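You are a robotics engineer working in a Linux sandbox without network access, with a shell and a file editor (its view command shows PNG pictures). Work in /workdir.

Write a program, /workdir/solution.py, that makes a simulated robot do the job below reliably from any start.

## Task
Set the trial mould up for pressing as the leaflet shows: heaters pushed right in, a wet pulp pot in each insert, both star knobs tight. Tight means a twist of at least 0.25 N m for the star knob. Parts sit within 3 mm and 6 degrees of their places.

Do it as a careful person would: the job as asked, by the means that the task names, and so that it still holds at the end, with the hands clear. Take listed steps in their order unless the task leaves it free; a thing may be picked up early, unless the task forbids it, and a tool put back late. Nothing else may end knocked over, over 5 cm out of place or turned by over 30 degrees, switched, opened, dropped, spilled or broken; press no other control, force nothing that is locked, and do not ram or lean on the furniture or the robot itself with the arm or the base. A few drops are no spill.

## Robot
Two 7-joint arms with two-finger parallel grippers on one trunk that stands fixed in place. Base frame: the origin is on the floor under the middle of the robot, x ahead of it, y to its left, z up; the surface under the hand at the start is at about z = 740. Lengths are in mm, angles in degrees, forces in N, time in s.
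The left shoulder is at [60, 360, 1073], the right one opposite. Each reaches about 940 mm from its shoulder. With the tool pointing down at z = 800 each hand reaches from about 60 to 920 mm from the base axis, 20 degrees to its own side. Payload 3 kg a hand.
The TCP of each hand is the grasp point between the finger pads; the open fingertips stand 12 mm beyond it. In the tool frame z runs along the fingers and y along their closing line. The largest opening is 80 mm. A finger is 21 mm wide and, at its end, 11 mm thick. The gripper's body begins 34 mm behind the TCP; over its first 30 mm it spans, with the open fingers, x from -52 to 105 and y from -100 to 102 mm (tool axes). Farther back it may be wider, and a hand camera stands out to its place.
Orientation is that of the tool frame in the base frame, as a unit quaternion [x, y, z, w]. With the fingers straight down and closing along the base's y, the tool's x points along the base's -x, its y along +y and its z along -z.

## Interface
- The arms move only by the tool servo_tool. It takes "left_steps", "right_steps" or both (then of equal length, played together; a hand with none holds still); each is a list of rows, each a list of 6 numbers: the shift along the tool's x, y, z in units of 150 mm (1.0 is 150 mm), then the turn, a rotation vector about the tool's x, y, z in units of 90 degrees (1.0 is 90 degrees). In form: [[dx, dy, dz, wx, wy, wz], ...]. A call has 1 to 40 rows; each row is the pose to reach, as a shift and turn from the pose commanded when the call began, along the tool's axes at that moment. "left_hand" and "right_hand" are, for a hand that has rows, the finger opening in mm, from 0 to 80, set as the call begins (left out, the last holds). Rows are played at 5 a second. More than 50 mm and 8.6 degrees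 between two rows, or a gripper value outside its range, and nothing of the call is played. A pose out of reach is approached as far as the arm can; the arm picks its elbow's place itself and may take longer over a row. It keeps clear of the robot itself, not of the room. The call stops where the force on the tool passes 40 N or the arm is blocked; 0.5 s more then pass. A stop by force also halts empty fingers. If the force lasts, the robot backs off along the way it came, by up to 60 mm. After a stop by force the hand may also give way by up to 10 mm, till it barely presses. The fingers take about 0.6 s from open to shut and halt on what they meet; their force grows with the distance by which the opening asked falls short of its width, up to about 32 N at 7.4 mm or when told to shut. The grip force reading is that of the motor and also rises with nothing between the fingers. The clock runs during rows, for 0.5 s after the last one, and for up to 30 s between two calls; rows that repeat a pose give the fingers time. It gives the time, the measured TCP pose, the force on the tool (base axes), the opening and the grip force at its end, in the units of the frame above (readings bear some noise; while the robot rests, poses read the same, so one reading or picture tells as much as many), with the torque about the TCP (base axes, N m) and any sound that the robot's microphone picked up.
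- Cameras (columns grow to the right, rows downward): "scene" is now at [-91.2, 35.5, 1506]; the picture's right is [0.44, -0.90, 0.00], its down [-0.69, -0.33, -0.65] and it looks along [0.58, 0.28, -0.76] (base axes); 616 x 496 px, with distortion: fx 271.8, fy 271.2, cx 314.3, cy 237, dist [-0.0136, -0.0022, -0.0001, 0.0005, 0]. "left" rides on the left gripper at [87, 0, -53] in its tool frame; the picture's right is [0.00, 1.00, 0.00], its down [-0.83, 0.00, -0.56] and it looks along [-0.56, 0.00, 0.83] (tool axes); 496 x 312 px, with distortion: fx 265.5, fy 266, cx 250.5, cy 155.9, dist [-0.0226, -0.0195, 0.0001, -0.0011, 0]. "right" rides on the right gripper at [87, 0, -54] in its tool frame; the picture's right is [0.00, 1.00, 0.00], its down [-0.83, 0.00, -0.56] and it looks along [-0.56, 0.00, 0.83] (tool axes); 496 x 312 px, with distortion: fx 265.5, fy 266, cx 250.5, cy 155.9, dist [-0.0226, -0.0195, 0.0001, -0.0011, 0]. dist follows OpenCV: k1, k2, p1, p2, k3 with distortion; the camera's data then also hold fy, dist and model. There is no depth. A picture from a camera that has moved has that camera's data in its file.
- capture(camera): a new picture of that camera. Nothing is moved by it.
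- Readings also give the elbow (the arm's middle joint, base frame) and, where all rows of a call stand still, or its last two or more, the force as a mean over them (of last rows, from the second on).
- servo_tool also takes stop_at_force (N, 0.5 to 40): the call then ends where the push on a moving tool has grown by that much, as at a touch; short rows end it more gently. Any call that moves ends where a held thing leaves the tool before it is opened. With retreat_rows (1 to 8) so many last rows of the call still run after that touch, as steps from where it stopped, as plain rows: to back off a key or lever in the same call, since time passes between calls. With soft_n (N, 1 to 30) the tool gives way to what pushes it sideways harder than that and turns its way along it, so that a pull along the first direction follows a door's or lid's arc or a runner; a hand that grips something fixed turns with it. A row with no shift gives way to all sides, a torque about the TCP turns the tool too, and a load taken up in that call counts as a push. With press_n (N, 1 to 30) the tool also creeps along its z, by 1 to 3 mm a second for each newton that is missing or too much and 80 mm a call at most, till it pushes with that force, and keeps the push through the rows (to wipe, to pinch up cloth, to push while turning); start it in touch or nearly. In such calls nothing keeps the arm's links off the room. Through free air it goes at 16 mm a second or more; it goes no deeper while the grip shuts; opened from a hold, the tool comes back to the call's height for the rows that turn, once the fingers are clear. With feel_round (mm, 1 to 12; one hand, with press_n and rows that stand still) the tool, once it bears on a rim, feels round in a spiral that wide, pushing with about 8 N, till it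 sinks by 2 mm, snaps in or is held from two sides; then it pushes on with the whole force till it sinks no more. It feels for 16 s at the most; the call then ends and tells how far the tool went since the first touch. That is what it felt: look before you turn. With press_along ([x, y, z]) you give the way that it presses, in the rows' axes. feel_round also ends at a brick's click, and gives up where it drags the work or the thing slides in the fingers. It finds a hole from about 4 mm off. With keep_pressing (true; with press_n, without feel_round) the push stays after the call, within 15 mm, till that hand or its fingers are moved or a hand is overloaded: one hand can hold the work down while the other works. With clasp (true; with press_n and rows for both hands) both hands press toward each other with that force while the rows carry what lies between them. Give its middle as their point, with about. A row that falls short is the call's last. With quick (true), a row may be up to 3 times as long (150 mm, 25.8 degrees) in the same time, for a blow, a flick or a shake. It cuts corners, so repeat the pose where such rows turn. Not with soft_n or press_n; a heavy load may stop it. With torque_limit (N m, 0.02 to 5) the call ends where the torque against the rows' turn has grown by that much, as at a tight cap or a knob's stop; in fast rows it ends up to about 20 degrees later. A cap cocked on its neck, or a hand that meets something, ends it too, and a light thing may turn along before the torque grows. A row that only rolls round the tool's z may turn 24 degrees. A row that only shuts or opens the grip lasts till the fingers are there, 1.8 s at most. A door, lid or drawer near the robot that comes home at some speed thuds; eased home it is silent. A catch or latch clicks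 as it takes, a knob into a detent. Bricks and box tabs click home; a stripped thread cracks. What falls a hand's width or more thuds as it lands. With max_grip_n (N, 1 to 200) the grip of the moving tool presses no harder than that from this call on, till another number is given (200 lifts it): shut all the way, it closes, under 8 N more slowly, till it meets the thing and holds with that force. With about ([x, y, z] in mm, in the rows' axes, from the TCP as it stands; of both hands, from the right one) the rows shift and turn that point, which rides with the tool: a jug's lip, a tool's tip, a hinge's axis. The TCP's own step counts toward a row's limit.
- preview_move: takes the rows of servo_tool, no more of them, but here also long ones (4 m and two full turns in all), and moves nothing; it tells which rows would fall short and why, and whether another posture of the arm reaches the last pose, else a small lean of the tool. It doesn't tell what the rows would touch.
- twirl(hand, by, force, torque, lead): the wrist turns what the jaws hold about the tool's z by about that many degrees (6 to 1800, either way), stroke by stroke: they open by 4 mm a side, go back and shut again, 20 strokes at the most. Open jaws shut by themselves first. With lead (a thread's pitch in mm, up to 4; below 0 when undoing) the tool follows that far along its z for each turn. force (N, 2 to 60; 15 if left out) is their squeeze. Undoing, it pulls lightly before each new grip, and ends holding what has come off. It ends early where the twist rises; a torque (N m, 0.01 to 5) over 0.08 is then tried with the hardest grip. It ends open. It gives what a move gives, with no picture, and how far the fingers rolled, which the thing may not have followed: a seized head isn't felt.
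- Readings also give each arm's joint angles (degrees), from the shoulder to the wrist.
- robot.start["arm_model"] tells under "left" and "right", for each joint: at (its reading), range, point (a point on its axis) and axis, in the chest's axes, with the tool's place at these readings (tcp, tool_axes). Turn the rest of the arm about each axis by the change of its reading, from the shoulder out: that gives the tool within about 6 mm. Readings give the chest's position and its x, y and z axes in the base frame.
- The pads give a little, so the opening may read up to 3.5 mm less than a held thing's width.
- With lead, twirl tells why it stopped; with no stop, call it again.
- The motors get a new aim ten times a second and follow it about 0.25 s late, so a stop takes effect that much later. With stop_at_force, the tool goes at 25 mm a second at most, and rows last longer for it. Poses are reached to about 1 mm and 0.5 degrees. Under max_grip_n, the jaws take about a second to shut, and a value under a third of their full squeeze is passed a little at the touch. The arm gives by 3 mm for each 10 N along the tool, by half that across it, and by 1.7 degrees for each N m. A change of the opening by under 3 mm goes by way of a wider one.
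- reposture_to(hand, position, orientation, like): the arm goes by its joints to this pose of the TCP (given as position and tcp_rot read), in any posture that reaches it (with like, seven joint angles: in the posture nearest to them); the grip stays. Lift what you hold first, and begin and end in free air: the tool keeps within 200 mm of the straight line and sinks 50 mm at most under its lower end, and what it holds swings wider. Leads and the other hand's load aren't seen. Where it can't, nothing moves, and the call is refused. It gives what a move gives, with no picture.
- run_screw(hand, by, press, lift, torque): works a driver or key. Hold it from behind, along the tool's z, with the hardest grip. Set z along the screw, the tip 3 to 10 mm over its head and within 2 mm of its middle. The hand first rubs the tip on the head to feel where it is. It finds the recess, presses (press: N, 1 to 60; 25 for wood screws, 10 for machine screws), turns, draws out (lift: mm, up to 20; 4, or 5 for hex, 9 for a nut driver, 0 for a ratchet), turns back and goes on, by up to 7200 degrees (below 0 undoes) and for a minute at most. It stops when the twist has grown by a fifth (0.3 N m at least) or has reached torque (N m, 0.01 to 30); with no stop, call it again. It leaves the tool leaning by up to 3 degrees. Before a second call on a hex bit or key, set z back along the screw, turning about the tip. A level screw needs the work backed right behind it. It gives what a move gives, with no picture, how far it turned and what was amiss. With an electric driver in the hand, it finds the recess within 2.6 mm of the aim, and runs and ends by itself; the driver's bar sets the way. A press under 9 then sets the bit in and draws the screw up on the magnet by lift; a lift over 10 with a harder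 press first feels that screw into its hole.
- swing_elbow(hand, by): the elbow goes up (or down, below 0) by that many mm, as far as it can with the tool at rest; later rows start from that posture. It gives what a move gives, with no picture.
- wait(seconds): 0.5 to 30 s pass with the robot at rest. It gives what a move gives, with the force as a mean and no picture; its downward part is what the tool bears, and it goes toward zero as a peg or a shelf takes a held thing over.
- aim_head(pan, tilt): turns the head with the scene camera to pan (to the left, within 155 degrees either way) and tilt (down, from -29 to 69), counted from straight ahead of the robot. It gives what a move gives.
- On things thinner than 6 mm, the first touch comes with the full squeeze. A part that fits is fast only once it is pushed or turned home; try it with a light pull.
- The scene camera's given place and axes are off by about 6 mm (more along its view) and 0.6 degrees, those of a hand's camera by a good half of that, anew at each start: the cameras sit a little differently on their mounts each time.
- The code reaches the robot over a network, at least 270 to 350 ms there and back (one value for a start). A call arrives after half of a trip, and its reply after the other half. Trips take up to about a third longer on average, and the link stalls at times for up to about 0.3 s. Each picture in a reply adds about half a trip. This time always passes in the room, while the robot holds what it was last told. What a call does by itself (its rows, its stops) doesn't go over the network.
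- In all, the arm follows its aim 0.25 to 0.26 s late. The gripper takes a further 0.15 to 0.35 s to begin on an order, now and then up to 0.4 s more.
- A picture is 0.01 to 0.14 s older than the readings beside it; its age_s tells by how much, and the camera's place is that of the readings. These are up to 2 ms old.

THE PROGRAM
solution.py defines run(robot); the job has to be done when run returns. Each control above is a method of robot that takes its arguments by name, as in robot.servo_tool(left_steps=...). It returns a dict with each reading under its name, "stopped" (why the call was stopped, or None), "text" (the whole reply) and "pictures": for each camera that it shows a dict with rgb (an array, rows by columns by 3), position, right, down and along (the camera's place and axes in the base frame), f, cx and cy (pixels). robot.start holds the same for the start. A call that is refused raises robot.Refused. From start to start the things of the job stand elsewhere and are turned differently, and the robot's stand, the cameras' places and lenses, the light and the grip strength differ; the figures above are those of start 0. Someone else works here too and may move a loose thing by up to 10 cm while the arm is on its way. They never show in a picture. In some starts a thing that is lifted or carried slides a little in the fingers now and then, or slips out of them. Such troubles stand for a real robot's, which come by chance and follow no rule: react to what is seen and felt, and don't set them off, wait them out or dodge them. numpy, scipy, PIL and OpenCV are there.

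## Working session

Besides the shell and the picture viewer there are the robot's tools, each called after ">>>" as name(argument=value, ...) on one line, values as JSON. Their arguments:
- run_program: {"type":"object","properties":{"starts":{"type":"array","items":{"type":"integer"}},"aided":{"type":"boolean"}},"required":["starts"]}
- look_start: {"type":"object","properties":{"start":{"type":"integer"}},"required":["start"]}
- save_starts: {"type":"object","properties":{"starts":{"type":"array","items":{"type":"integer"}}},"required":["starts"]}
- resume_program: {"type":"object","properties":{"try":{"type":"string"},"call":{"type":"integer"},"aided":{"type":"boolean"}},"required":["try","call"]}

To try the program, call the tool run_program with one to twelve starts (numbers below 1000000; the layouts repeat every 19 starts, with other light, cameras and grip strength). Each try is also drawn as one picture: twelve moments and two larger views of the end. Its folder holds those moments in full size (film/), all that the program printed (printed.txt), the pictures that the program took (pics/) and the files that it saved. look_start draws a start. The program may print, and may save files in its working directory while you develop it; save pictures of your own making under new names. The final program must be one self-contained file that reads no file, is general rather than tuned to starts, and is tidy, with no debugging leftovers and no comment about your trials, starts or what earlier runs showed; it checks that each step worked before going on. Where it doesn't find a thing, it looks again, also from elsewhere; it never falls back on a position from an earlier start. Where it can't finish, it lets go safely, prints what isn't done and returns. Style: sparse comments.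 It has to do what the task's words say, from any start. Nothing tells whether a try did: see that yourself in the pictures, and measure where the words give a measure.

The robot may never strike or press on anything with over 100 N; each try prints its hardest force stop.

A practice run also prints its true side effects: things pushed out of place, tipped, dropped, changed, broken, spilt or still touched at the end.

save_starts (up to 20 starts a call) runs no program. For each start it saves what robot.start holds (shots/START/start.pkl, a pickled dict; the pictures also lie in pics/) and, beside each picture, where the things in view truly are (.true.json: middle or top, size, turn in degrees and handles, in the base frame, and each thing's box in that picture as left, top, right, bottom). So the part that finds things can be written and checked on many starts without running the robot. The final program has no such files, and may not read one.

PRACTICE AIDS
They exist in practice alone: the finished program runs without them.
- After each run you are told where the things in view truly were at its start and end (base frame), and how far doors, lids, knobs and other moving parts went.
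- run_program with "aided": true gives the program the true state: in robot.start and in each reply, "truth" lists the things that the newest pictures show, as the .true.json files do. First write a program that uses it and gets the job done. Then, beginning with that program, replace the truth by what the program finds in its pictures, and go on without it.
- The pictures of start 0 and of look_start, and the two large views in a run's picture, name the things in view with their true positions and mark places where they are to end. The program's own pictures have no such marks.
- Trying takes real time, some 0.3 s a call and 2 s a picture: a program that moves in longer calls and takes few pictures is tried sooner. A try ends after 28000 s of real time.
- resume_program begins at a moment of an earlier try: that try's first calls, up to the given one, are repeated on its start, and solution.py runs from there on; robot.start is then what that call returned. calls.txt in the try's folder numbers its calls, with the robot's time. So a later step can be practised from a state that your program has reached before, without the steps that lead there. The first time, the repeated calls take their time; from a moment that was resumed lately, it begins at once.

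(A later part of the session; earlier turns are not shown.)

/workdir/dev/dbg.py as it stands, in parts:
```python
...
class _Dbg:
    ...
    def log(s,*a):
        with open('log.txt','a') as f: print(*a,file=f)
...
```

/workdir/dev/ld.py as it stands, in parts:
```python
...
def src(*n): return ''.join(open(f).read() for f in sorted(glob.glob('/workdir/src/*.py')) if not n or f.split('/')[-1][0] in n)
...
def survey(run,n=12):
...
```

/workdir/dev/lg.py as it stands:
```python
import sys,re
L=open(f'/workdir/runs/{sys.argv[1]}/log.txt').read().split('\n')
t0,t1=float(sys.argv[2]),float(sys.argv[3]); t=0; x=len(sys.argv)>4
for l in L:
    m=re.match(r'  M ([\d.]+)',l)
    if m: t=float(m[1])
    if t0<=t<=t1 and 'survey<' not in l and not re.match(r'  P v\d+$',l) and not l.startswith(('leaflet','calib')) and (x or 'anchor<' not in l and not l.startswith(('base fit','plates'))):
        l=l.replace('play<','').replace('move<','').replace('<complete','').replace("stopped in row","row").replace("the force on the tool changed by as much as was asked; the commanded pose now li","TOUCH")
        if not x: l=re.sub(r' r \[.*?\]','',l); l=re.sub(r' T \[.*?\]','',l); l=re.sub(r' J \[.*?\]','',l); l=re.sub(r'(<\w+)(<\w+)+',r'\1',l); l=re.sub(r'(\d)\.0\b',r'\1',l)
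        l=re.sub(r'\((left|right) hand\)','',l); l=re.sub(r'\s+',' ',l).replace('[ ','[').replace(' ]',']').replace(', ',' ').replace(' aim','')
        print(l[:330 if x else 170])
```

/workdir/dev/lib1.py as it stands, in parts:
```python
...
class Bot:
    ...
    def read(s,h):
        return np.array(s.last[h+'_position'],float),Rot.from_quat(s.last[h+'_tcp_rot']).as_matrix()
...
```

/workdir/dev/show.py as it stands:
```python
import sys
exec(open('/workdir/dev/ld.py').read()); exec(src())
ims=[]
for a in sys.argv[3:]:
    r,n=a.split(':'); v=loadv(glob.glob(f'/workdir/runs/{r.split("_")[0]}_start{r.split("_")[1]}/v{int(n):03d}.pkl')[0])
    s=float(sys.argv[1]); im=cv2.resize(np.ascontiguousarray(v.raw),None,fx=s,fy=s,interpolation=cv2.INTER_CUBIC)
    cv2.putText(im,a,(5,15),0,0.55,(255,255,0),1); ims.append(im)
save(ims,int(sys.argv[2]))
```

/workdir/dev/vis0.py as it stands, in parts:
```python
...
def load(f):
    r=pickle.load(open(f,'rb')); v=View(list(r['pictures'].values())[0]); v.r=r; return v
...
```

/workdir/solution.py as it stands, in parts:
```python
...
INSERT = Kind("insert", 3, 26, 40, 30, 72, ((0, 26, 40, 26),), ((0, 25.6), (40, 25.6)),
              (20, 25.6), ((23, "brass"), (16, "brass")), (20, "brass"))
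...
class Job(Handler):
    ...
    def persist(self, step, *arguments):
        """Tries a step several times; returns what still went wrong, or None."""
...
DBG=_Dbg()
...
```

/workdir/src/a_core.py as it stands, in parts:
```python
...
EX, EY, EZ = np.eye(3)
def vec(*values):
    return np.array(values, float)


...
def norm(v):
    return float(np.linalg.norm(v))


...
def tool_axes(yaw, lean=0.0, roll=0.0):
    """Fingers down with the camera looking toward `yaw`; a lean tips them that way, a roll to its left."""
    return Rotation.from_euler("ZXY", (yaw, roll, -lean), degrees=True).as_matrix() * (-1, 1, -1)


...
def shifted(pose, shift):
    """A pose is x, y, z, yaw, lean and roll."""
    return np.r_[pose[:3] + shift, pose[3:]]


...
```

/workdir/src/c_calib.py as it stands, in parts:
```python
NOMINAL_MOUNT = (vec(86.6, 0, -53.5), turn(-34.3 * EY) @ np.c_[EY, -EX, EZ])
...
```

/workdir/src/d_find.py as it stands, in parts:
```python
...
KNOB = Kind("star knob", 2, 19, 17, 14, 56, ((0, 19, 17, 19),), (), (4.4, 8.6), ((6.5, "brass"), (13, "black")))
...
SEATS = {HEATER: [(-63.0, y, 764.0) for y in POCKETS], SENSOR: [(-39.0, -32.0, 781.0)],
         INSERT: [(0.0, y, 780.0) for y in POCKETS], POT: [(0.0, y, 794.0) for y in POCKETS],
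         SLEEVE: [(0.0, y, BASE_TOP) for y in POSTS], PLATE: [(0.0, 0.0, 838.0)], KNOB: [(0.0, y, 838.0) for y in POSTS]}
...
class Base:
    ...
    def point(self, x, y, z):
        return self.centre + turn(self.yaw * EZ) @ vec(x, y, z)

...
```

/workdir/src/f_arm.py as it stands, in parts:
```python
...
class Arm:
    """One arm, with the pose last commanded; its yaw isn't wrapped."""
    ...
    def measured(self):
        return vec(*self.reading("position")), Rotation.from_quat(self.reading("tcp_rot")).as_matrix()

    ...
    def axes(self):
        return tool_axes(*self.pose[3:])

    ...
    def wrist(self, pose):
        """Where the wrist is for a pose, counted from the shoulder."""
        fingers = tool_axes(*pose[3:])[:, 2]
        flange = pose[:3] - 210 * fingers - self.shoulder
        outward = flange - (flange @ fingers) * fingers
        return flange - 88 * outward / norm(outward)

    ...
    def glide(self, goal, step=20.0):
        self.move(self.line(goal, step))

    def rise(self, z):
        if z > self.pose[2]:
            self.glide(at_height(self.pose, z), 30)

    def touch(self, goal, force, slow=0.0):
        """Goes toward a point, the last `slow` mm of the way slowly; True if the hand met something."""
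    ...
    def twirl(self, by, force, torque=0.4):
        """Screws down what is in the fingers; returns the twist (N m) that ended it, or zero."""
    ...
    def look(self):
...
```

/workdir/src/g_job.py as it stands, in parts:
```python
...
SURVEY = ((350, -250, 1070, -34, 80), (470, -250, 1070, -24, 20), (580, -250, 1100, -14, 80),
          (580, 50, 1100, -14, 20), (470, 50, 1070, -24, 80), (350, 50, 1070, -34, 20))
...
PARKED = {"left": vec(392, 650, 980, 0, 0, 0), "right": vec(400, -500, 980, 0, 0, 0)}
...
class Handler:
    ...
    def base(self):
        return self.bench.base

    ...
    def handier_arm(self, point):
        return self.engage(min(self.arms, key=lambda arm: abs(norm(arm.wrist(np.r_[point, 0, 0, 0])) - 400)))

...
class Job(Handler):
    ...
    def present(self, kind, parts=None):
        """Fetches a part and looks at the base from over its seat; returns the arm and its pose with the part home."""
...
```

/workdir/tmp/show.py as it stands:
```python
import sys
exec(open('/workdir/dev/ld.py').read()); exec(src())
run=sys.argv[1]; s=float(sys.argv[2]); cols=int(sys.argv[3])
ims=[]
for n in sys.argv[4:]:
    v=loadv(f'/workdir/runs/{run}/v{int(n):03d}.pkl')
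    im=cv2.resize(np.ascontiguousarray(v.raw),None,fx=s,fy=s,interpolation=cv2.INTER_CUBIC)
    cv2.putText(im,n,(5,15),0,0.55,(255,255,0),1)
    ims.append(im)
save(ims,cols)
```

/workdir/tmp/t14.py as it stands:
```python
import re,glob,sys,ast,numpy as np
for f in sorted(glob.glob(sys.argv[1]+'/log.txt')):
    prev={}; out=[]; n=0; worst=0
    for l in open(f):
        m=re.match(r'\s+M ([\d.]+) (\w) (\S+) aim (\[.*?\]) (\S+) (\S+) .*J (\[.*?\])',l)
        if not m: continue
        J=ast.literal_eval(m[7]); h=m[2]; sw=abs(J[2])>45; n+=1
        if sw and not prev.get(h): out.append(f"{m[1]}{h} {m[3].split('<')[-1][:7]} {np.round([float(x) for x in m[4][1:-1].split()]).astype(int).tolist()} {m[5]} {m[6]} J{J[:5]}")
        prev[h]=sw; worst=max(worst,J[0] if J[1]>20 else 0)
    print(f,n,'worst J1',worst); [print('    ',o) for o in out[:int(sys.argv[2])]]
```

```bash
cd /workdir; python3 dev/show.py 1.5 2 053_107:162 053_107:163 053_107:166 053_107:167; python3 dev/lg.py 053_start107 1809 2500 | cut -c1-200 | grep -v "base fit\|plates" | grep -v "travel<_t" | head -50; grep -h "grasp .* punch plate" runs/0[45]*_start{12,31,88,107}/log.txt | head -20
```

```text
 M 1813.7 r touch<set_down [632. 48. 748.1] 135 0 0 d [0.1 0.5 7.] F [-0.1 -0.1 0.3] w 35 35.9 ['hardest press of base trunk or arm so far: 44 N' 'row 16 : the force on t
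 M 1815.6 r set_fingers<release [632. 48. 755.1] 135 0 0 d [0.3 0.3 0.] F [0.2 -0.2 -0.3] w 56.5 0.1 ['hardest press of base trunk or arm so far: 44 N']
 M 1817.3 r glide<set_down [632. 48. 803.1] 135 0 0 d [0.3 0.7 -1.3] F [0.9 0.1 0.1] w 56.5 0.1 ['hardest press of base trunk or arm so far: 44 N']
grasp left star knob [632.92 47.08 754. -225. -0. 0.] 0 17
 P v191 r knob [631 49 749] y-180 t0
sight star knob [633.37 47.38 740.] [0.45 0.3 0.] 0.94 [0. 0. 0.]
grasp left star knob [633.37 47.38 754. -220. -0. 0.] 0 16
 M 1844.4 l pick<fetch [633.4 47.4 792.4] -220 0 0 d [-1.6 1.1 -1.9] F [0.2 0.3 0.4] w 55.5 0 ['hardest press of base trunk or arm so far: 44 N']
 M 1847.1 l touch<pick [633.4 47.4 754.] -220 0 0 d [-0.2 1. -0.7] F [0.3 0.6 -0.1] w 55.5 0 ['hardest press of base trunk or arm so far: 44 N']
 M 1849.2 l grip<pick [633.4 47.4 754.] -220 0 0 d [-0.2 1.1 -0.5] F [-0.1 -0.5 -0.2] w 35.8 35.9 ['hardest press of base trunk or arm so far: 44 N']
 P v192 r knob [632 50 749] y-179 t0
 P v193 sleeve [555 360 810] y144 t0 r knob [553 355 895] y-49 t0
 M 1858.1 l glide<present [554.6 359.4 869.7] -90 0 0 d [-1.3 -2.4 0.4] F [-0.5 -0.1 -0.2] w 35.8 36.2 ['hardest press of base trunk or arm so far: 44 N']
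 M 1860.5 l touch<fit_knob [554.6 359.4 851.7] -90 0 0 d [-2.1 0. 8.9] F [-1.3 -0.4 0.2] w 35.8 35.8 ['hardest press of base trunk or arm so far: 44 N' 'row 8 : TOUCH']
 M 1927.1 l twirl<tighten [554.6 359.4 860.6] -90 0 0 d [0.9 -0.8 1.7] F [0.2 0 0.4] w 55.5 0 ['hardest press of base trunk or arm so far: 44 N' 'fingers rolled: 900' 'st
 M 1928.3 l glide<tighten [554.6 359.4 860.6] -90 0 0 d [-0.2 1.5 0.2] F [-0.3 1.7 -0.4] w 55.5 0.1 ['hardest press of base trunk or arm so far: 44 N']
 M 1995.6 l twirl<tighten [554.6 359.4 860.6] -90 0 0 d [-0.8 0.7 1.2] F [-0.2 -0.6 -0.1] w 55.5 0 ['hardest press of base trunk or arm so far: 44 N' 'fingers rolled: 900
 M 1996.7 l glide<tighten [554.6 359.4 860.6] -91 0 0 d [1.4 -1. -0.5] F [0.1 -0.2 0.2] w 55.5 0.1 ['hardest press of base trunk or arm so far: 44 N']
 M 2064.4 l twirl<tighten [554.6 359.4 860.6] -91 0 0 d [-0.3 -0.2 1.5] F [-1 0.1 -0.8] w 55.5 0.2 ['hardest press of base trunk or arm so far: 44 N' 'fingers rolled: 900
 M 2065.5 l glide<tighten [554.6 359.4 860.6] -92 0 0 d [0.2 1. -1.4] F [0.4 -0.2 0] w 55.5 0.1 ['hardest press of base trunk or arm so far: 44 N']
 M 2131.1 l twirl<tighten [554.6 359.4 860.6] -92 0 0 d [-0.4 0.4 0.9] F [-0.6 0.8 -0.4] w 55.2 0 ['hardest press of base trunk or arm so far: 44 N' 'fingers rolled: 900'
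 M 2132.1 l glide<tighten [554.6 359.4 860.6] -92 0 0 d [-0.1 -0.3 -0.7] F [-0.3 0.6 -0.2] w 55.2 0 ['hardest press of base trunk or arm so far: 44 N']
 M 2197.9 l twirl<tighten [554.6 359.4 860.6] -92 0 0 d [-0.6 -0.3 0.7] F [0.1 -0.5 -0.4] w 54.7 0.2 ['hardest press of base trunk or arm so far: 44 N' 'fingers rolled: 9
 M 2199 l glide<tighten [554.6 359.4 860.6] -92 0 0 d [-1.2 -0.7 -1.4] F [-1 0.6 -0.6] w 54.7 0 ['hardest press of base trunk or arm so far: 44 N']
 M 2264.8 l twirl<tighten [554.6 359.4 860.6] -92 0 0 d [1. 0.7 1.9] F [0.1 -0.4 0.7] w 55.6 0.1 ['hardest press of base trunk or arm so far: 44 N' 'fingers rolled: 900' 
 M 2265.8 l glide<tighten [554.6 359.4 860.6] -92 0 0 d [-1.9 -0.6 -2.2] F [1.2 0.3 -0.2] w 55.6 0.1 ['hardest press of base trunk or arm so far: 44 N']
 M 2331.9 l twirl<tighten [554.6 359.4 860.6] -92 0 0 d [1.5 0.4 -4.4] F [-0.5 -0.5 0] w 54.7 0 ['hardest press of base trunk or arm so far: 44 N' 'fingers rolled: 900' '
 M 2333 l glide<tighten [554.6 359.4 856.2] -93 0 0 d [-0.7 -0.4 0.9] F [-0.3 0.1 -0.3] w 54.7 0.1 ['hardest press of base trunk or arm so far: 44 N']
 M 2334.5 l glide<rise [554.6 359.4 900.] -93 0 0 d [-1.8 1.9 -0.3] F [0 -0.4 0.2] w 54.7 0.1 ['hardest press of base trunk or arm so far: 44 N']
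SETBACK the star knob doesn't get tight
BENCH [553.39 250.01 0.] -0.2 []
STEP 14 star knob (0 110 838)
 P v206 sleeve [555 360 810] y144 t0 r knob [555 360 847] y104 t0
misplaced star knob [array([0.73 0.35 0.])]
 M 2391.9 l touch<tighten [554. 360. 855.] -90 0 0 d [0.5 0.8 0.3] F [-0.7 0.4 0.4] w 55.8 0.1 ['hardest press of base trunk or arm so far: 44 N']
 M 2408.9 l twirl<tighten [554. 360. 855.] -90 0 0 d [0.8 0.9 0.] F [0 0 0.6] w 54.3 0 ['hardest press of base trunk or arm so far: 44 N' 'fingers rolled: 102' 'strokes: 
 M 2410.4 l glide<rise [554.8 360.9 900.] -145 0 0 d [-1. -0.8 1.1] F [0.2 0.4 0] w 54.3 0 ['hardest press of base trunk or arm so far: 44 N']
 P v207 sleeve [555 360 810] y144 t0 r knob [555 360 846] y-11 t0
misplaced star knob [array([0.41 0.74 0.])]
misplaced heater [array([0.4 -0.8 -0.])]
misplaced heater [array([0.44 -0.79 -0.])]
misplaced heater [array([0.53 -0.69 0.])]
misplaced sensor [array([-0.7 0.1 0.])]

grasp left punch plate [ 689.34  436.76  777.45 -100.93   -0.12   19.01] 0 83
grasp left punch plate [ 690.63  435.9   775.67 -101.09   -0.     18.  ] 0 94
grasp left punch plate [ 693.52  450.62  775.67 -101.09   -0.     18.  ] 0 106
grasp left punch plate [ 692.48  451.86  775.23 -101.27   -0.     18.  ] 0 104
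grasp left punch plate [ 689.55  437.15  775.23 -101.27   -0.     18.  ] 0 131
grasp left punch plate [ 690.85  436.05  776.07 -101.1    -0.     18.  ] 0 138
grasp left punch plate [ 693.73  450.77  776.07 -101.1    -0.     18.  ] 0 151
grasp left punch plate [ 693.02  451.53  775.78 -101.2    -0.     18.  ] 0 149
grasp left punch plate [ 687.19  422.1   775.78 -101.2    -0.     18.  ] 0 153
grasp left punch plate [ 686.56  421.37  776.24 -101.17   -0.     18.  ] 0 177
grasp left punch plate [ 455.62  480.54  772.5  -101.17   -0.      0.  ] 0 1
grasp left punch plate [ 455.77  480.86  771.63 -101.32   -0.      0.  ] 0 1grep: runs/0[45]*_start12/log.txt: No such file or directory
grep: runs/0[45]*_start31/log.txt: No such file or directory
```

View /workdir/tmp/m.png

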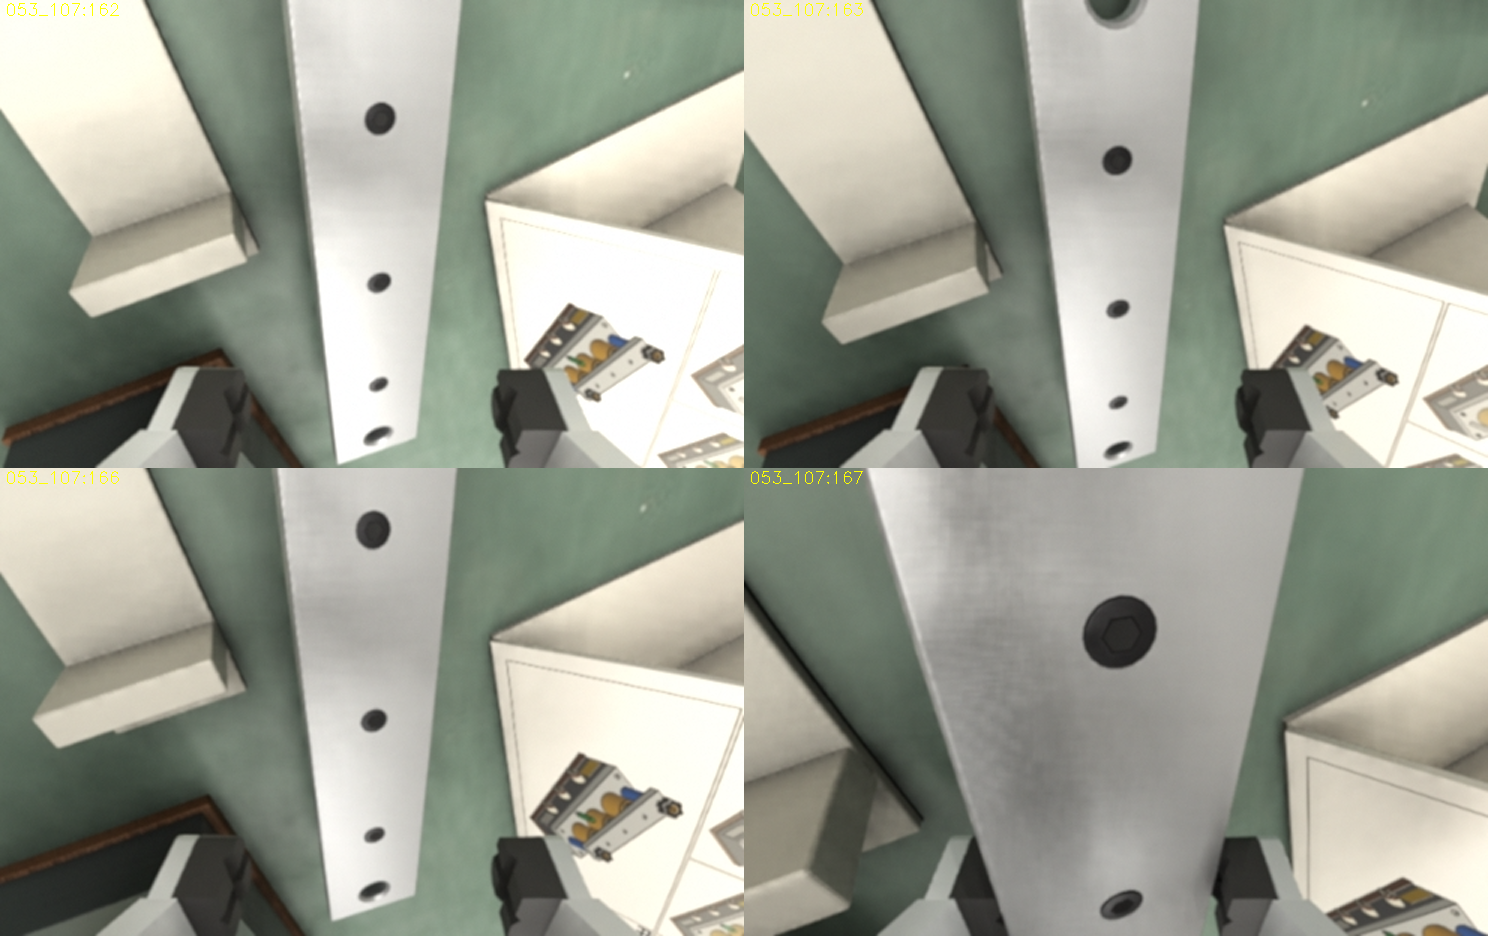

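```bash
cd /workdir; cat > tmp/t16.py <<'E'
import re,glob,sys,ast,numpy as np
for f in sorted(glob.glob(sys.argv[1]+'/log.txt')):
    L=open(f).read().split('\n'); out=None; knob=None
    for l in L:
        if l.startswith('  P') and 'r knob' in l:
            m=re.search(r'r knob \[(.*?)\] y(\S+) t(\S+)',l); knob=m[1]+' y'+m[2]+' t'+m[3]
        m=re.match(r'\s+M ([\d.]+) (\w) (\S+) aim \[(.*?)\] (\S+) (\S+) (\S+) d \[(.*?)\].* F \[(.*?)\].* w (\S+)',l)
        if not m: continue
        a=np.array(m[4].split(),float); d=np.array(m[8].split(),float)
        if 'fit_knob' in m[3] and 'touch' in m[3]:
            if out: print(out)
            out=f"{f[5:-8]} {m[2]} knob {knob} hand {(a+d).round(1)} w{m[10]} :"
        if 'twirl' in m[3] and out:
            r=re.search(r'fingers rolled: (\d+)',l); out+=f" {(a+d)[2]:.1f}/{r and r[1]}"
    if out: print(out)
E
python3 tmp/t16.py 'runs/0[345]*'; grep "twirl<tighten" runs/053_start107/log.txt | sed -e 's/.*J \[/J [/' | cut -c1-400 | head -5
```

```text
040_start58 r knob 599.0, 94.0, 896.0 y-144 t1 hand [601.2  93.8 861.3] w36.0 :
040_start58 r knob 607.0, 91.0, 893.0 y-23 t1 hand [606.1  89.1 859.6] w35.9 :
040_start62 l knob 555.0, 138.0, 892.0 y123 t1 hand [555.6 138.7 859.9] w36.2 :
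040_start62 l knob 555.0, 358.0, 893.0 y-53 t0 hand [554.6 357.2 859.1] w35.9 :
040_start72 r knob 505.0, 43.0, 894.0 y133 t1 hand [504.6  41.2 859.6] w36.0 :
040_start72 r knob 504.0, 259.0, 894.0 y121 t0 hand [505.7 259.4 860.5] w36.5 :
046_start76 l knob 554.0, 189.0, 894.0 y114 t0 hand [555.2 189.2 859. ] w35.9 :
046_start76 l knob 554.0, 409.0, 895.0 y-12 t0 hand [555.4 410.3 858.7] w35.6 :
046_start77 r knob 603.0, 89.0, 895.0 y-144 t0 hand [605.6  89.8 858.4] w36.1 :
046_start77 l knob 606.0, 309.0, 894.0 y-68 t1 hand [605.9 310.8 859.3] w36.2 :
046_start78 r knob 605.0, 41.0, 894.0 y-147 t1 hand [603.4  39.  858.6] w36.5 :
046_start78 l knob 604.0, 259.0, 895.0 y36 t0 hand [603.8 258.8 860.1] w35.4 :
046_start79 r knob 605.0, 40.0, 896.0 y-106 t0 hand [606.   40.9 857.5] w35.9 :
046_start79 l knob 605.0, 259.0, 895.0 y131 t1 hand [605.6 259.5 859.5] w35.6 :
046_start80 r knob 504.0, -9.0, 895.0 y138 t0 hand [504.8 -10.2 858.4] w35.3 :
046_start80 r knob 505.0, 211.0, 895.0 y28 t0 hand [505.3 209.7 858.7] w36.5 :
050_start85 r knob 654.0, 42.0, 894.0 y-39 t1 hand [655.7  38.9 859.3] w36.0 :
050_start85 l knob 656.0, 255.0, 895.0 y25 t1 hand [655.8 257.8 860.6] w36.3 :
050_start86 r knob 605.0, 142.0, 894.0 y95 t0 hand [605.  140.  859.8] w36.6 :
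050_start86 l knob 604.0, 359.0, 895.0 y-59 t0 hand [605.4 359.3 859.3] w36.5 :
050_start87 r knob 605.0, -9.0, 893.0 y-83 t0 hand [605.   -9.5 858.4] w35.7 :
050_start87 l knob 605.0, 211.0, 895.0 y-44 t0 hand [604.2 211.9 858.6] w35.6 :
052_start101 l knob 605.0, 241.0, 894.0 y80 t1 hand [605.4 240.8 859.3] w35.5 : 855.8/900 852.3/900 851.2/317
052_start101 l knob 606.0, 459.0, 895.0 y49 t1 hand [605.2 461.  858.5] w35.8 : 856.9/900 853.5/900 855.7/368
052_start89 r knob 505.0, 41.0, 895.0 y-172 t1 hand [503.6  40.3 858.9] w35.5 : 856.9/900 852.9/900 852.3/390
052_start89 r knob 504.0, 259.0, 894.0 y87 t0 hand [505.8 260.1 858. ] w36.0 : 854.8/900 851.2/900 852.1/386
052_start90 r knob 504.0, -10.0, 894.0 y7 t0 hand [505.4  -9.9 859.4] w36.3 : 856.9/900 853.6/900 853.5/425
052_start90 r knob 505.0, 210.0, 894.0 y-36 t1 hand [503.5 210.5 859.4] w36.2 : 856.8/900 853.9/900 852.6/358
052_start92 r knob 505.0, 42.0, 895.0 y94 t0 hand [505.   38.4 859.4] w36.5 : 857.3/900 853.9/900 854.6/570
052_start92 r knob 505.0, 261.0, 895.0 y-139 t0 hand [504.2 259.3 859.2] w35.6 : 856.4/900 851.9/900 851.9/335
052_start93 l knob 555.0, 90.0, 893.0 y-53 t1 hand [554.6  91.7 860.5] w35.8 : 856.2/900 856.6/900 855.9/431
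052_start93 l knob 554.0, 310.0, 895.0 y-94 t1 hand [554.1 308.6 860.2] w36.5 : 857.0/900 853.8/900 854.2/386
053_start102 r knob 504.0, 90.0, 891.0 y-178 t0 hand [504.3  90.3 863.2] w35.9 : 860.0/900 856.4/900 855.9/456
053_start102 l knob 505.0, 309.0, 895.0 y102 t0 hand [504.  309.9 859.3] w35.2 : 858.8/900 854.9/900 852.5/351
053_start107 l knob 553.0, 355.0, 895.0 y-49 t0 hand [552.5 359.4 860.6] w35.8 : 862.3/900 861.8/900 862.1/900 861.5/900 861.3/900 862.5/900 856.2/900 855.0/102
J [5, 20, 18, 129, -11, 32, -60] ['hardest press of base, trunk or arm so far: 44 N', 'fingers rolled: 900.0', 'strokes: 7']
J [2, 21, 21, 129, -15, 32, -57] ['hardest press of base, trunk or arm so far: 44 N', 'fingers rolled: 900.0', 'strokes: 7']
J [2, 21, 22, 129, -14, 32, -55] ['hardest press of base, trunk or arm so far: 44 N', 'fingers rolled: 344.0', 'strokes: 5', 'stopped: the twist at the wrist rose to the torque asked for']
J [-26, 14, 26, 138, -12, 31, -81] ['hardest press of base, trunk or arm so far: 44 N', 'fingers rolled: 900.0', 'strokes: 7']
J [-28, 14, 26, 139, -12, 29, -82] ['hardest press of base, trunk or arm so far: 44 N', 'fingers rolled: 900.0', 'strokes: 7']
```

```bash
cd /workdir; cat dev/ex28.py; cat dev/build.py; cat > dev/ex31.py <<'E'
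def run(robot):
    job = Job(robot)
    for kind in [INSERT]*3:
        print(job.persist(job.advance, kind), round(DBG.clock))
    job.persist(job.leave)
E
python3 dev/build.py dev/ex31.py; python3 -c "import ast;ast.parse(open('solution.py').read())"
```

```text
def run(robot):
    robot.start=robot.wait(seconds=0.5); job=Job(robot)
    job.bench.base=Base(vec(603,350,0),0)
    job.base.fitted=[(k,s) for k in SEATS for s in SEATS[k]][:10]
    job.park=lambda arm,p=job.park: p(arm) if job.calibrated else None
    job.survey()
    loose=job.bench.loose; every=job.present
    job.present=lambda kind,parts=None: every(kind,[p for p in loose(kind) if p.place[1]<600 ])
    print(job.persist(job.advance,SLEEVE))
import glob,sys,re
final='final' in sys.argv
text=''.join(open(f).read() for f in sorted(glob.glob('/workdir/src/*.py')))
extra=[a for a in sys.argv[1:] if a.endswith('.py')]
if final:
    text=''.join(l for l in text.splitlines(True) if '#DBG' not in l)
else:
    text+='\n'+open('/workdir/dev/dbg.py').read()+''.join(open(e).read() for e in extra)
open('/workdir/solution.py','w').write(text.rstrip()+'\n')
compile(text,'solution.py','exec')
```

>>> run_program(starts=[4,7,8,13,14,16], aided=true)

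```text
start 4: the program ran to its end; ended at 254 s after 106 calls; force stops 0; side effects: none; picture: runs/054_start4/film.png
truly, at the start (base frame, mm): cartridge heater middle [334.0, -52.0, 764.0], turned -91.0 degrees; cavity insert middle [377.0, 169.0, 760.0], turned -6.0 degrees; wet pulp pot middle [455.0, 282.0, 756.0], turned 93.0 degrees; cartridge heater middle [333.0, -110.0, 764.0], turned -91.0 degrees; cavity insert middle [347.0, 388.0, 760.0], turned 98.0 degrees; wet pulp pot middle [421.0, 483.0, 756.0], turned -14.0 degrees; cartridge heater middle [332.0, -168.0, 764.0], turned -91.0 degrees; cavity insert middle [301.0, 504.0, 760.0], turned 98.0 degrees; wet pulp pot middle [416.0, 564.0, 756.0], turned 102.0 degrees; heat sensor middle [311.0, -315.0, 759.0], turned 165.0 degrees; punch plate middle [634.0, 348.0, 760.0], turned 95.0 degrees; stop sleeve middle [545.0, -125.0, 758.0], turned 19.0 degrees; stop sleeve middle [627.0, 60.0, 758.0], turned -86.0 degrees; star knob middle [482.0, -271.0, 749.0], turned 137.0 degrees; star knob middle [654.0, -217.0, 749.0], turned -7.0 degrees; white sensor block middle [395.0, -310.0, 749.0], turned -90.0 degrees
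truly, at the end (base frame, mm): cartridge heater middle [334.0, -52.0, 764.0], turned -91.0 degrees; cavity insert middle [506.0, 36.0, 800.0], turned 44.0 degrees; wet pulp pot middle [455.0, 282.0, 756.0], turned 93.0 degrees; cartridge heater middle [333.0, -110.0, 764.0], turned -91.0 degrees; cavity insert middle [505.0, 164.0, 800.0], turned 101.0 degrees; wet pulp pot middle [421.0, 483.0, 756.0], turned -14.0 degrees; cartridge heater middle [332.0, -168.0, 764.0], turned -91.0 degrees; cavity insert middle [505.0, 100.0, 800.0], turned 124.0 degrees; wet pulp pot middle [416.0, 564.0, 756.0], turned 102.0 degrees; heat sensor middle [311.0, -315.0, 759.0], turned 165.0 degrees; punch plate middle [634.0, 348.0, 760.0], turned 95.0 degrees; stop sleeve middle [545.0, -125.0, 758.0], turned 19.0 degrees; stop sleeve middle [627.0, 60.0, 758.0], turned -86.0 degrees; star knob middle [482.0, -271.0, 749.0], turned 137.0 degrees; star knob middle [654.0, -217.0, 749.0], turned -7.0 degrees; white sensor block middle [395.0, -310.0, 749.0], turned -90.0 degrees
None 105
None 173
None 247

start 7: the program ran to its end; ended at 313 s after 126 calls; force stops 0; side effects: none; picture: runs/054_start7/film.png
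truly, at the start (base frame, mm): cartridge heater middle [416.0, -25.0, 764.0], turned -94.0 degrees; cavity insert middle [367.0, 367.0, 760.0], turned -52.0 degrees; wet pulp pot middle [482.0, 402.0, 756.0], turned -38.0 degrees; cartridge heater middle [412.0, -83.0, 764.0], turned -94.0 degrees; cavity insert middle [317.0, 496.0, 760.0], turned 169.0 degrees; wet pulp pot middle [485.0, 517.0, 756.0], turned -130.0 degrees; cartridge heater middle [408.0, -141.0, 764.0], turned -94.0 degrees; cavity insert middle [328.0, 665.0, 760.0], turned 110.0 degrees; wet pulp pot middle [455.0, 651.0, 756.0], turned 34.0 degrees; heat sensor middle [518.0, -148.0, 759.0], turned -56.0 degrees; punch plate middle [648.0, 469.0, 760.0], turned -90.0 degrees; stop sleeve middle [354.0, 213.0, 758.0], turned 177.0 degrees; stop sleeve middle [318.0, 49.0, 758.0], turned 36.0 degrees; star knob middle [464.0, -240.0, 749.0], turned 122.0 degrees; star knob middle [574.0, -266.0, 749.0], turned -178.0 degrees; mould base middle [505.0, 200.0, 794.0], turned -90.0 degrees
truly, at the end (base frame, mm): cartridge heater middle [416.0, -25.0, 764.0], turned -94.0 degrees; cavity insert middle [505.0, 200.0, 800.0], turned -56.0 degrees; wet pulp pot middle [482.0, 402.0, 756.0], turned -38.0 degrees; cartridge heater middle [412.0, -83.0, 764.0], turned -94.0 degrees; cavity insert middle [505.0, 263.0, 800.0], turned -158.0 degrees; wet pulp pot middle [485.0, 517.0, 756.0], turned -130.0 degrees; cartridge heater middle [408.0, -141.0, 764.0], turned -94.0 degrees; cavity insert middle [505.0, 137.0, 800.0], turned 111.0 degrees; wet pulp pot middle [455.0, 651.0, 756.0], turned 34.0 degrees; heat sensor middle [518.0, -148.0, 759.0], turned -56.0 degrees; punch plate middle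 [648.0, 469.0, 760.0], turned -90.0 degrees; stop sleeve middle [354.0, 213.0, 758.0], turned 177.0 degrees; stop sleeve middle [318.0, 49.0, 758.0], turned 36.0 degrees; star knob middle [464.0, -240.0, 749.0], turned 122.0 degrees; star knob middle [574.0, -266.0, 749.0], turned -178.0 degrees; white plate rest middle [570.0, 500.0, 758.0], turned -90.0 degrees
None 104
None 161
193 SB the insert slipped from the fingers
None 308

start 8: the program ran to its end; ended at 298 s after 117 calls; force stops 0; side effects: none; picture: runs/054_start8/film.png
truly, at the start (base frame, mm): cartridge heater middle [395.0, -108.0, 764.0], turned -89.0 degrees; cavity insert middle [354.0, 228.0, 760.0], turned 20.0 degrees; wet pulp pot middle [486.0, 283.0, 756.0], turned 177.0 degrees; cartridge heater middle [396.0, -166.0, 764.0], turned -89.0 degrees; cavity insert middle [324.0, 374.0, 760.0], turned 86.0 degrees; wet pulp pot middle [396.0, 370.0, 756.0], turned -96.0 degrees; cartridge heater middle [397.0, -224.0, 764.0], turned -89.0 degrees; cavity insert middle [393.0, 568.0, 760.0], turned -122.0 degrees; wet pulp pot middle [393.0, 453.0, 756.0], turned -107.0 degrees; heat sensor middle [482.0, -229.0, 759.0], turned -40.0 degrees; punch plate middle [615.0, 397.0, 763.0], turned -70.0 degrees; stop sleeve middle [543.0, -74.0, 758.0], turned -59.0 degrees; stop sleeve middle [360.0, 118.0, 758.0], turned -41.0 degrees; star knob middle [533.0, -320.0, 749.0], turned -107.0 degrees; star knob middle [620.0, -208.0, 749.0], turned 94.0 degrees; mould leaflet middle [790.0, 6.0, 873.0], turned -86.0 degrees
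truly, at the end (base frame, mm): cartridge heater middle [395.0, -108.0, 764.0], turned -89.0 degrees; cavity insert middle [505.0, 100.0, 800.0], turned -11.0 degrees; wet pulp pot middle [486.0, 283.0, 756.0], turned 177.0 degrees; cartridge heater middle [396.0, -166.0, 764.0], turned -89.0 degrees; cavity insert middle [505.0, 164.0, 800.0], turned 82.0 degrees; wet pulp pot middle [396.0, 370.0, 756.0], turned -96.0 degrees; cartridge heater middle [397.0, -224.0, 764.0], turned -89.0 degrees; cavity insert middle [505.0, 36.0, 800.0], turned -124.0 degrees; wet pulp pot middle [393.0, 453.0, 756.0], turned -107.0 degrees; heat sensor middle [482.0, -229.0, 759.0], turned -40.0 degrees; punch plate middle [615.0, 397.0, 763.0], turned -70.0 degrees; stop sleeve middle [543.0, -74.0, 758.0], turned -59.0 degrees; stop sleeve middle [360.0, 118.0, 758.0], turned -41.0 degrees; star knob middle [533.0, -320.0, 749.0], turned -107.0 degrees; star knob middle [620.0, -208.0, 749.0], turned 94.0 degrees; white sensor block middle [395.0, -310.0, 749.0], turned -90.0 degrees
78 SB the insert slipped from the fingers
None 202
None 250
None 290

start 13: the program ran to its end; ended at 219 s after 91 calls; force stops 0; side effects: none; picture: runs/054_start13/film.png
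truly, at the start (base frame, mm): cartridge heater middle [343.0, 37.0, 764.0], turned -73.0 degrees; cavity insert middle [356.0, 238.0, 760.0], turned 99.0 degrees; wet pulp pot middle [401.0, 321.0, 756.0], turned -122.0 degrees; cartridge heater middle [360.0, -18.0, 764.0], turned -73.0 degrees; cavity insert middle [319.0, 443.0, 760.0], turned 178.0 degrees; wet pulp pot middle [451.0, 476.0, 756.0], turned -111.0 degrees; cartridge heater middle [377.0, -74.0, 764.0], turned -73.0 degrees; cavity insert middle [339.0, 536.0, 760.0], turned -123.0 degrees; wet pulp pot middle [464.0, 605.0, 756.0], turned 138.0 degrees; heat sensor middle [663.0, -324.0, 759.0], turned 37.0 degrees; punch plate middle [647.0, 513.0, 760.0], turned -76.0 degrees; stop sleeve middle [633.0, -63.0, 758.0], turned -179.0 degrees; stop sleeve middle [607.0, -5.0, 758.0], turned 21.0 degrees; star knob middle [497.0, -315.0, 749.0], turned -172.0 degrees; star knob middle [704.0, -148.0, 749.0], turned 87.0 degrees; white sensor block middle [395.0, -260.0, 749.0], turned -90.0 degrees
truly, at the end (base frame, mm): cartridge heater middle [343.0, 37.0, 764.0], turned -73.0 degrees; cavity insert middle [505.0, 87.0, 800.0], turned 159.0 degrees; wet pulp pot middle [401.0, 321.0, 756.0], turned -122.0 degrees; cartridge heater middle [360.0, -18.0, 764.0], turned -73.0 degrees; cavity insert middle [505.0, 214.0, 800.0], turned -145.0 degrees; wet pulp pot middle [451.0, 476.0, 756.0], turned -111.0 degrees; cartridge heater middle [377.0, -74.0, 764.0], turned -73.0 degrees; cavity insert middle [505.0, 150.0, 800.0], turned -123.0 degrees; wet pulp pot middle [464.0, 605.0, 756.0], turned 138.0 degrees; heat sensor middle [663.0, -324.0, 759.0], turned 37.0 degrees; punch plate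 middle [647.0, 513.0, 760.0], turned -76.0 degrees; stop sleeve middle [633.0, -63.0, 758.0], turned -179.0 degrees; stop sleeve middle [607.0, -5.0, 758.0], turned 21.0 degrees; star knob middle [497.0, -315.0, 749.0], turned -172.0 degrees; star knob middle [704.0, -148.0, 749.0], turned 87.0 degrees; white sensor block middle [395.0, -260.0, 749.0], turned -90.0 degrees
None 94
None 139
None 213

start 14: the program ran to its end; ended at 202 s after 89 calls; force stops 0; side effects: none; picture: runs/054_start14/film.png
truly, at the start (base frame, mm): cartridge heater middle [383.0, -120.0, 764.0], turned -99.0 degrees; cavity insert middle [380.0, 323.0, 760.0], turned -76.0 degrees; wet pulp pot middle [353.0, 207.0, 756.0], turned -94.0 degrees; cartridge heater middle [374.0, -177.0, 764.0], turned -99.0 degrees; cavity insert middle [325.0, 413.0, 760.0], turned -56.0 degrees; wet pulp pot middle [422.0, 396.0, 756.0], turned -93.0 degrees; cartridge heater middle [365.0, -235.0, 764.0], turned -99.0 degrees; cavity insert middle [348.0, 590.0, 760.0], turned -94.0 degrees; wet pulp pot middle [463.0, 557.0, 756.0], turned 6.0 degrees; heat sensor middle [691.0, -183.0, 759.0], turned -20.0 degrees; punch plate middle [626.0, 475.0, 763.0], turned -123.0 degrees; stop sleeve middle [542.0, -114.0, 758.0], turned 56.0 degrees; stop sleeve middle [521.0, -249.0, 758.0], turned -148.0 degrees; star knob middle [395.0, -391.0, 749.0], turned 7.0 degrees; star knob middle [752.0, -326.0, 749.0], turned -35.0 degrees; mould base middle [505.0, 100.0, 794.0], turned -90.0 degrees
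truly, at the end (base frame, mm): cartridge heater middle [383.0, -120.0, 764.0], turned -99.0 degrees; cavity insert middle [505.0, 100.0, 800.0], turned -76.0 degrees; wet pulp pot middle [353.0, 207.0, 756.0], turned -94.0 degrees; cartridge heater middle [374.0, -177.0, 764.0], turned -99.0 degrees; cavity insert middle [505.0, 164.0, 800.0], turned -12.0 degrees; wet pulp pot middle [422.0, 396.0, 756.0], turned -93.0 degrees; cartridge heater middle [365.0, -235.0, 764.0], turned -99.0 degrees; cavity insert middle [505.0, 35.0, 800.0], turned -94.0 degrees; wet pulp pot middle [463.0, 557.0, 756.0], turned 6.0 degrees; heat sensor middle [691.0, -183.0, 759.0], turned -20.0 degrees; punch plate middle [626.0, 475.0, 763.0], turned -123.0 degrees; stop sleeve middle [542.0, -114.0, 758.0], turned 56.0 degrees; stop sleeve middle [521.0, -249.0, 758.0], turned -148.0 degrees; star knob middle [395.0, -391.0, 749.0], turned 7.0 degrees; star knob middle [752.0, -326.0, 749.0], turned -35.0 degrees; white sensor block middle [395.0, -310.0, 749.0], turned -90.0 degrees
None 104
None 137
None 196

start 16: the program ran to its end; ended at 221 s after 90 calls; force stops 0; side effects: none; picture: runs/054_start16/film.png
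truly, at the start (base frame, mm): cartridge heater middle [399.0, -58.0, 764.0], turned -103.0 degrees; cavity insert middle [336.0, 330.0, 760.0], turned -113.0 degrees; wet pulp pot middle [463.0, 352.0, 756.0], turned -136.0 degrees; cartridge heater middle [385.0, -115.0, 764.0], turned -103.0 degrees; cavity insert middle [337.0, 440.0, 760.0], turned 22.0 degrees; wet pulp pot middle [476.0, 438.0, 756.0], turned -64.0 degrees; cartridge heater middle [372.0, -171.0, 764.0], turned -103.0 degrees; cavity insert middle [476.0, 523.0, 760.0], turned 83.0 degrees; wet pulp pot middle [486.0, 650.0, 756.0], turned 76.0 degrees; heat sensor middle [438.0, -366.0, 759.0], turned -95.0 degrees; punch plate middle [618.0, 127.0, 760.0], turned -88.0 degrees; stop sleeve middle [676.0, -185.0, 758.0], turned 128.0 degrees; stop sleeve middle [555.0, -195.0, 758.0], turned -107.0 degrees; star knob middle [470.0, -309.0, 749.0], turned 104.0 degrees; star knob middle [616.0, -124.0, 749.0], turned -140.0 degrees; mould base middle [505.0, 150.0, 794.0], turned -90.0 degrees
truly, at the end (base frame, mm): cartridge heater middle [399.0, -58.0, 764.0], turned -103.0 degrees; cavity insert middle [505.0, 151.0, 800.0], turned -113.0 degrees; wet pulp pot middle [463.0, 352.0, 756.0], turned -136.0 degrees; cartridge heater middle [385.0, -115.0, 764.0], turned -103.0 degrees; cavity insert middle [505.0, 213.0, 800.0], turned 22.0 degrees; wet pulp pot middle [476.0, 438.0, 756.0], turned -64.0 degrees; cartridge heater middle [372.0, -171.0, 764.0], turned -103.0 degrees; cavity insert middle [505.0, 86.0, 800.0], turned 55.0 degrees; wet pulp pot middle [486.0, 650.0, 756.0], turned 76.0 degrees; heat sensor middle [438.0, -366.0, 759.0], turned -95.0 degrees; punch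 plate middle [618.0, 127.0, 760.0], turned -88.0 degrees; stop sleeve middle [676.0, -185.0, 758.0], turned 128.0 degrees; stop sleeve middle [555.0, -195.0, 758.0], turned -107.0 degrees; star knob middle [470.0, -309.0, 749.0], turned 104.0 degrees; star knob middle [616.0, -124.0, 749.0], turned -140.0 degrees; white sensor block middle [395.0, -260.0, 749.0], turned -90.0 degrees
None 103
None 148
None 216
```

```bash
cd /workdir; python3 tmp/t14.py 'runs/054_*' 8; grep -h "^grasp\|^set down\|out of reach" runs/054_*/log.txt | cut -c1-150 | awk 'NR%1==0' | grep -v " 0 [0-9]$" | head -70
```

```text
runs/054_start13/log.txt 71 worst J1 54
runs/054_start14/log.txt 69 worst J1 34
runs/054_start16/log.txt 70 worst J1 50
runs/054_start4/log.txt 83 worst J1 54
runs/054_start7/log.txt 96 worst J1 54
runs/054_start8/log.txt 87 worst J1 65
grasp left insert [ 318.48  444.48  770.   -130.     12.      0.  ] 12 81
grasp left insert [ 320.64  444.83  770.   -130.     12.      0.  ] 12 81
set down insert [488.   352.   769.79 -40.    12.     0.  ] [488.62 351.48 740.  ] -40.0 0.0
grasp left insert [488.62 351.48 770.   -40.    -0.     0.  ] 0 10
grasp left insert [489.6  350.69 770.   -40.    -0.     0.  ] 0 15
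grasp left insert [ 324.68  412.55  770.   -140.     12.      0.  ] 12 82
grasp left insert [ 326.71  414.16  770.   -140.     12.      0.  ] 12 82
set down insert [456.   304.   770.49 -95.    12.     0.  ] [456.04 304.4  740.  ] -95.0 0.0
grasp left insert [ 337.6   438.89  770.   -130.     12.      0.  ] 12 79
grasp left insert [ 336.87  441.96  770.   -130.     12.      0.  ] 12 81
set down insert [ 376.    448.    770.91 -130.     12.      0.  ] [376.42 448.5  740.  ] -130.0 0.0
grasp right insert [351.6   77.29 770.    40.    -0.     0.  ] 0 27
grasp left insert [ 300.42  507.06  770.   -110.     12.      0.  ] 12 79
grasp left insert [ 300.49  505.27  770.   -110.     12.      0.  ] 12 80
set down insert [440.   368.   770.56 -65.    12.     0.  ] [439.97 368.07 740.  ] -64.99999999999999 0.0
grasp left insert [348.1  388.18 770.   -20.   -15.     0.  ] -15 82
grasp left insert [346.14 388.47 770.   -20.   -15.     0.  ] -15 83
set down insert [360.   304.   769.65 -20.   -15.     0.  ] [360.27 303.9  740.  ] -19.999999999999993 0.0
grasp right insert [327.19 317.97 770.    90.    -0.     0.  ] 0 31
grasp left insert [ 316.23  496.24  770.   -120.     12.      0.  ] 12 79
grasp left insert [ 317.2   497.62  770.   -120.     12.      0.  ] 12 79
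set down insert [408.   448.   770.28 -75.    12.     0.  ] [407.95 448.19 740.  ] -75.00000000000007 0.0
  M 217.0 l survey<advance<persist aim [ 631.1  740.  1027.1] 0 -14 0 d [-0.8 -7.1  1.2] r [-0.   0.  -0.2] F [1.0, 0.8, 0.5] T [0.0, -0.01, -0.02] w 
  M 217.0 r survey<advance<persist aim [ 631.1  140.  1027.1] 0 -14 0 d [ -2.3 -18.4  -0.7] r [-0.   0.  -0.1] F [0.2, 0.2, 0.8] T [0.05, -0.03, 0.0] 
  M 102.0 l survey<advance<persist aim [ 631.1  740.  1027.1] 0 -14 0 d [-1.3 -8.7  1.1] r [-0.2  0.  -0.1] F [1.2, 0.6, 0.3] T [-0.02, 0.02, -0.01] w
  M 102.0 r survey<advance<persist aim [ 631.1  140.  1027.1] 0 -14 0 d [ -0.7 -19.2  -0.6] r [-0.   0.1 -0.1] F [0.0, 0.3, 0.1] T [-0.01, -0.04, 0.01
grasp right insert [322.25 374.47 770.   130.    -0.     0.  ] 0 13
grasp right insert [301.4  297.73 770.    90.    -0.     0.  ] 0 26
```

```bash
cd /workdir; cat > tmp/t17.py <<'E'
exec(open('/workdir/dev/ld.py').read()); exec(src())
class R: start=pickle.load(open('/workdir/shots/7/start.pkl','rb'))
arms=Arm(R,'left'),Arm(R,'right')
for shift in (vec(0,0,0),vec(-20,90,0),vec(-45,70,0),vec(-10,-90,0)):
    out=[]
    for x, y, z, lean, opening in SURVEY:
        right = np.r_[vec(x, y, z) + shift - tool_axes(0, lean) @ NOMINAL_MOUNT[0], 0, lean, 0]
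        out+=[(round(norm(a.wrist(g))),round(norm(a.wrist(g)[:2]))) for a,g in zip(arms,(shifted(right,600*EY),right))]
    print(shift,out)
print([(norm(a.wrist(PARKED[a.name])[:2])) for a in arms])
E
python3 tmp/t17.py
cat > dev/ex32.py <<'E'
def knobtruth(job,arm,tag):
    arm.look()
    k=[t for t in DBG.truth if 'knob' in t['name'] and t['centre'][2]>800]
    print(tag,round(DBG.clock),'hand',arm.measured[0].round(1),[(t['centre'],t['tilt']) for t in k],flush=True)
def run(robot):
    job = Job(robot); job.survey()
    for seat,delta in zip(SEATS[KNOB],_DELTAS[round(robot.start['right_position'][1])%len(_DELTAS)]):
        arm=job.handier_arm(job.base.point(*seat))
        if seat[1]>0: job.base.fitted.append((KNOB,SEATS[KNOB][0]))
        grip=Arm.grip
        def g(self,grasp):
            self.glide(self.position+delta*self.axes[:,0]); ok=grip(self,grasp)
            self.load.pose[:3]-=delta*self.axes[:,0]; return ok
        Arm.grip=g
        arm,home=job.present(KNOB); Arm.grip=grip
        print('delta',delta,'post',job.base.point(*seat).round(1)); knobtruth(job,arm,'above')
        arm.touch(home,4,slow=16); knobtruth(job,arm,'touch'); arm.load=None
        pose=arm.pose.copy()
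        for by in (120,240,360,720):
            arm.twirl(by,15); knobtruth(job,arm,f'tw{by}')
            pose[2:4]=min(arm.pose[2],pose[2]),arm.pose[3]; arm.glide(pose)
        arm.rise(900)
_DELTAS=[(3,-4.5),(4.5,-6),(-3.5,5.5)]
E
python3 dev/build.py dev/ex32.py
```

```text
[0. 0. 0.] [(397, 376), (408, 389), (493, 472), (503, 483), (585, 557), (593, 566), (643, 619), (698, 676), (559, 542), (619, 605), (472, 458), (540, 529)]
[-20.  90.   0.] [(385, 363), (416, 398), (479, 458), (507, 488), (570, 542), (595, 568), (666, 643), (733, 712), (587, 572), (659, 647), (506, 494), (587, 578)]
[-45.  70.   0.] [(359, 336), (387, 367), (453, 431), (478, 458), (545, 514), (567, 538), (636, 611), (701, 680), (556, 540), (628, 615), (475, 462), (556, 546)]
[-10. -90.   0.] [(397, 377), (388, 367), (492, 471), (484, 463), (582, 554), (575, 547), (604, 577), (647, 622), (516, 497), (564, 548), (425, 407), (479, 466)]
[352.82195952561165, 279.6955262170047]
```

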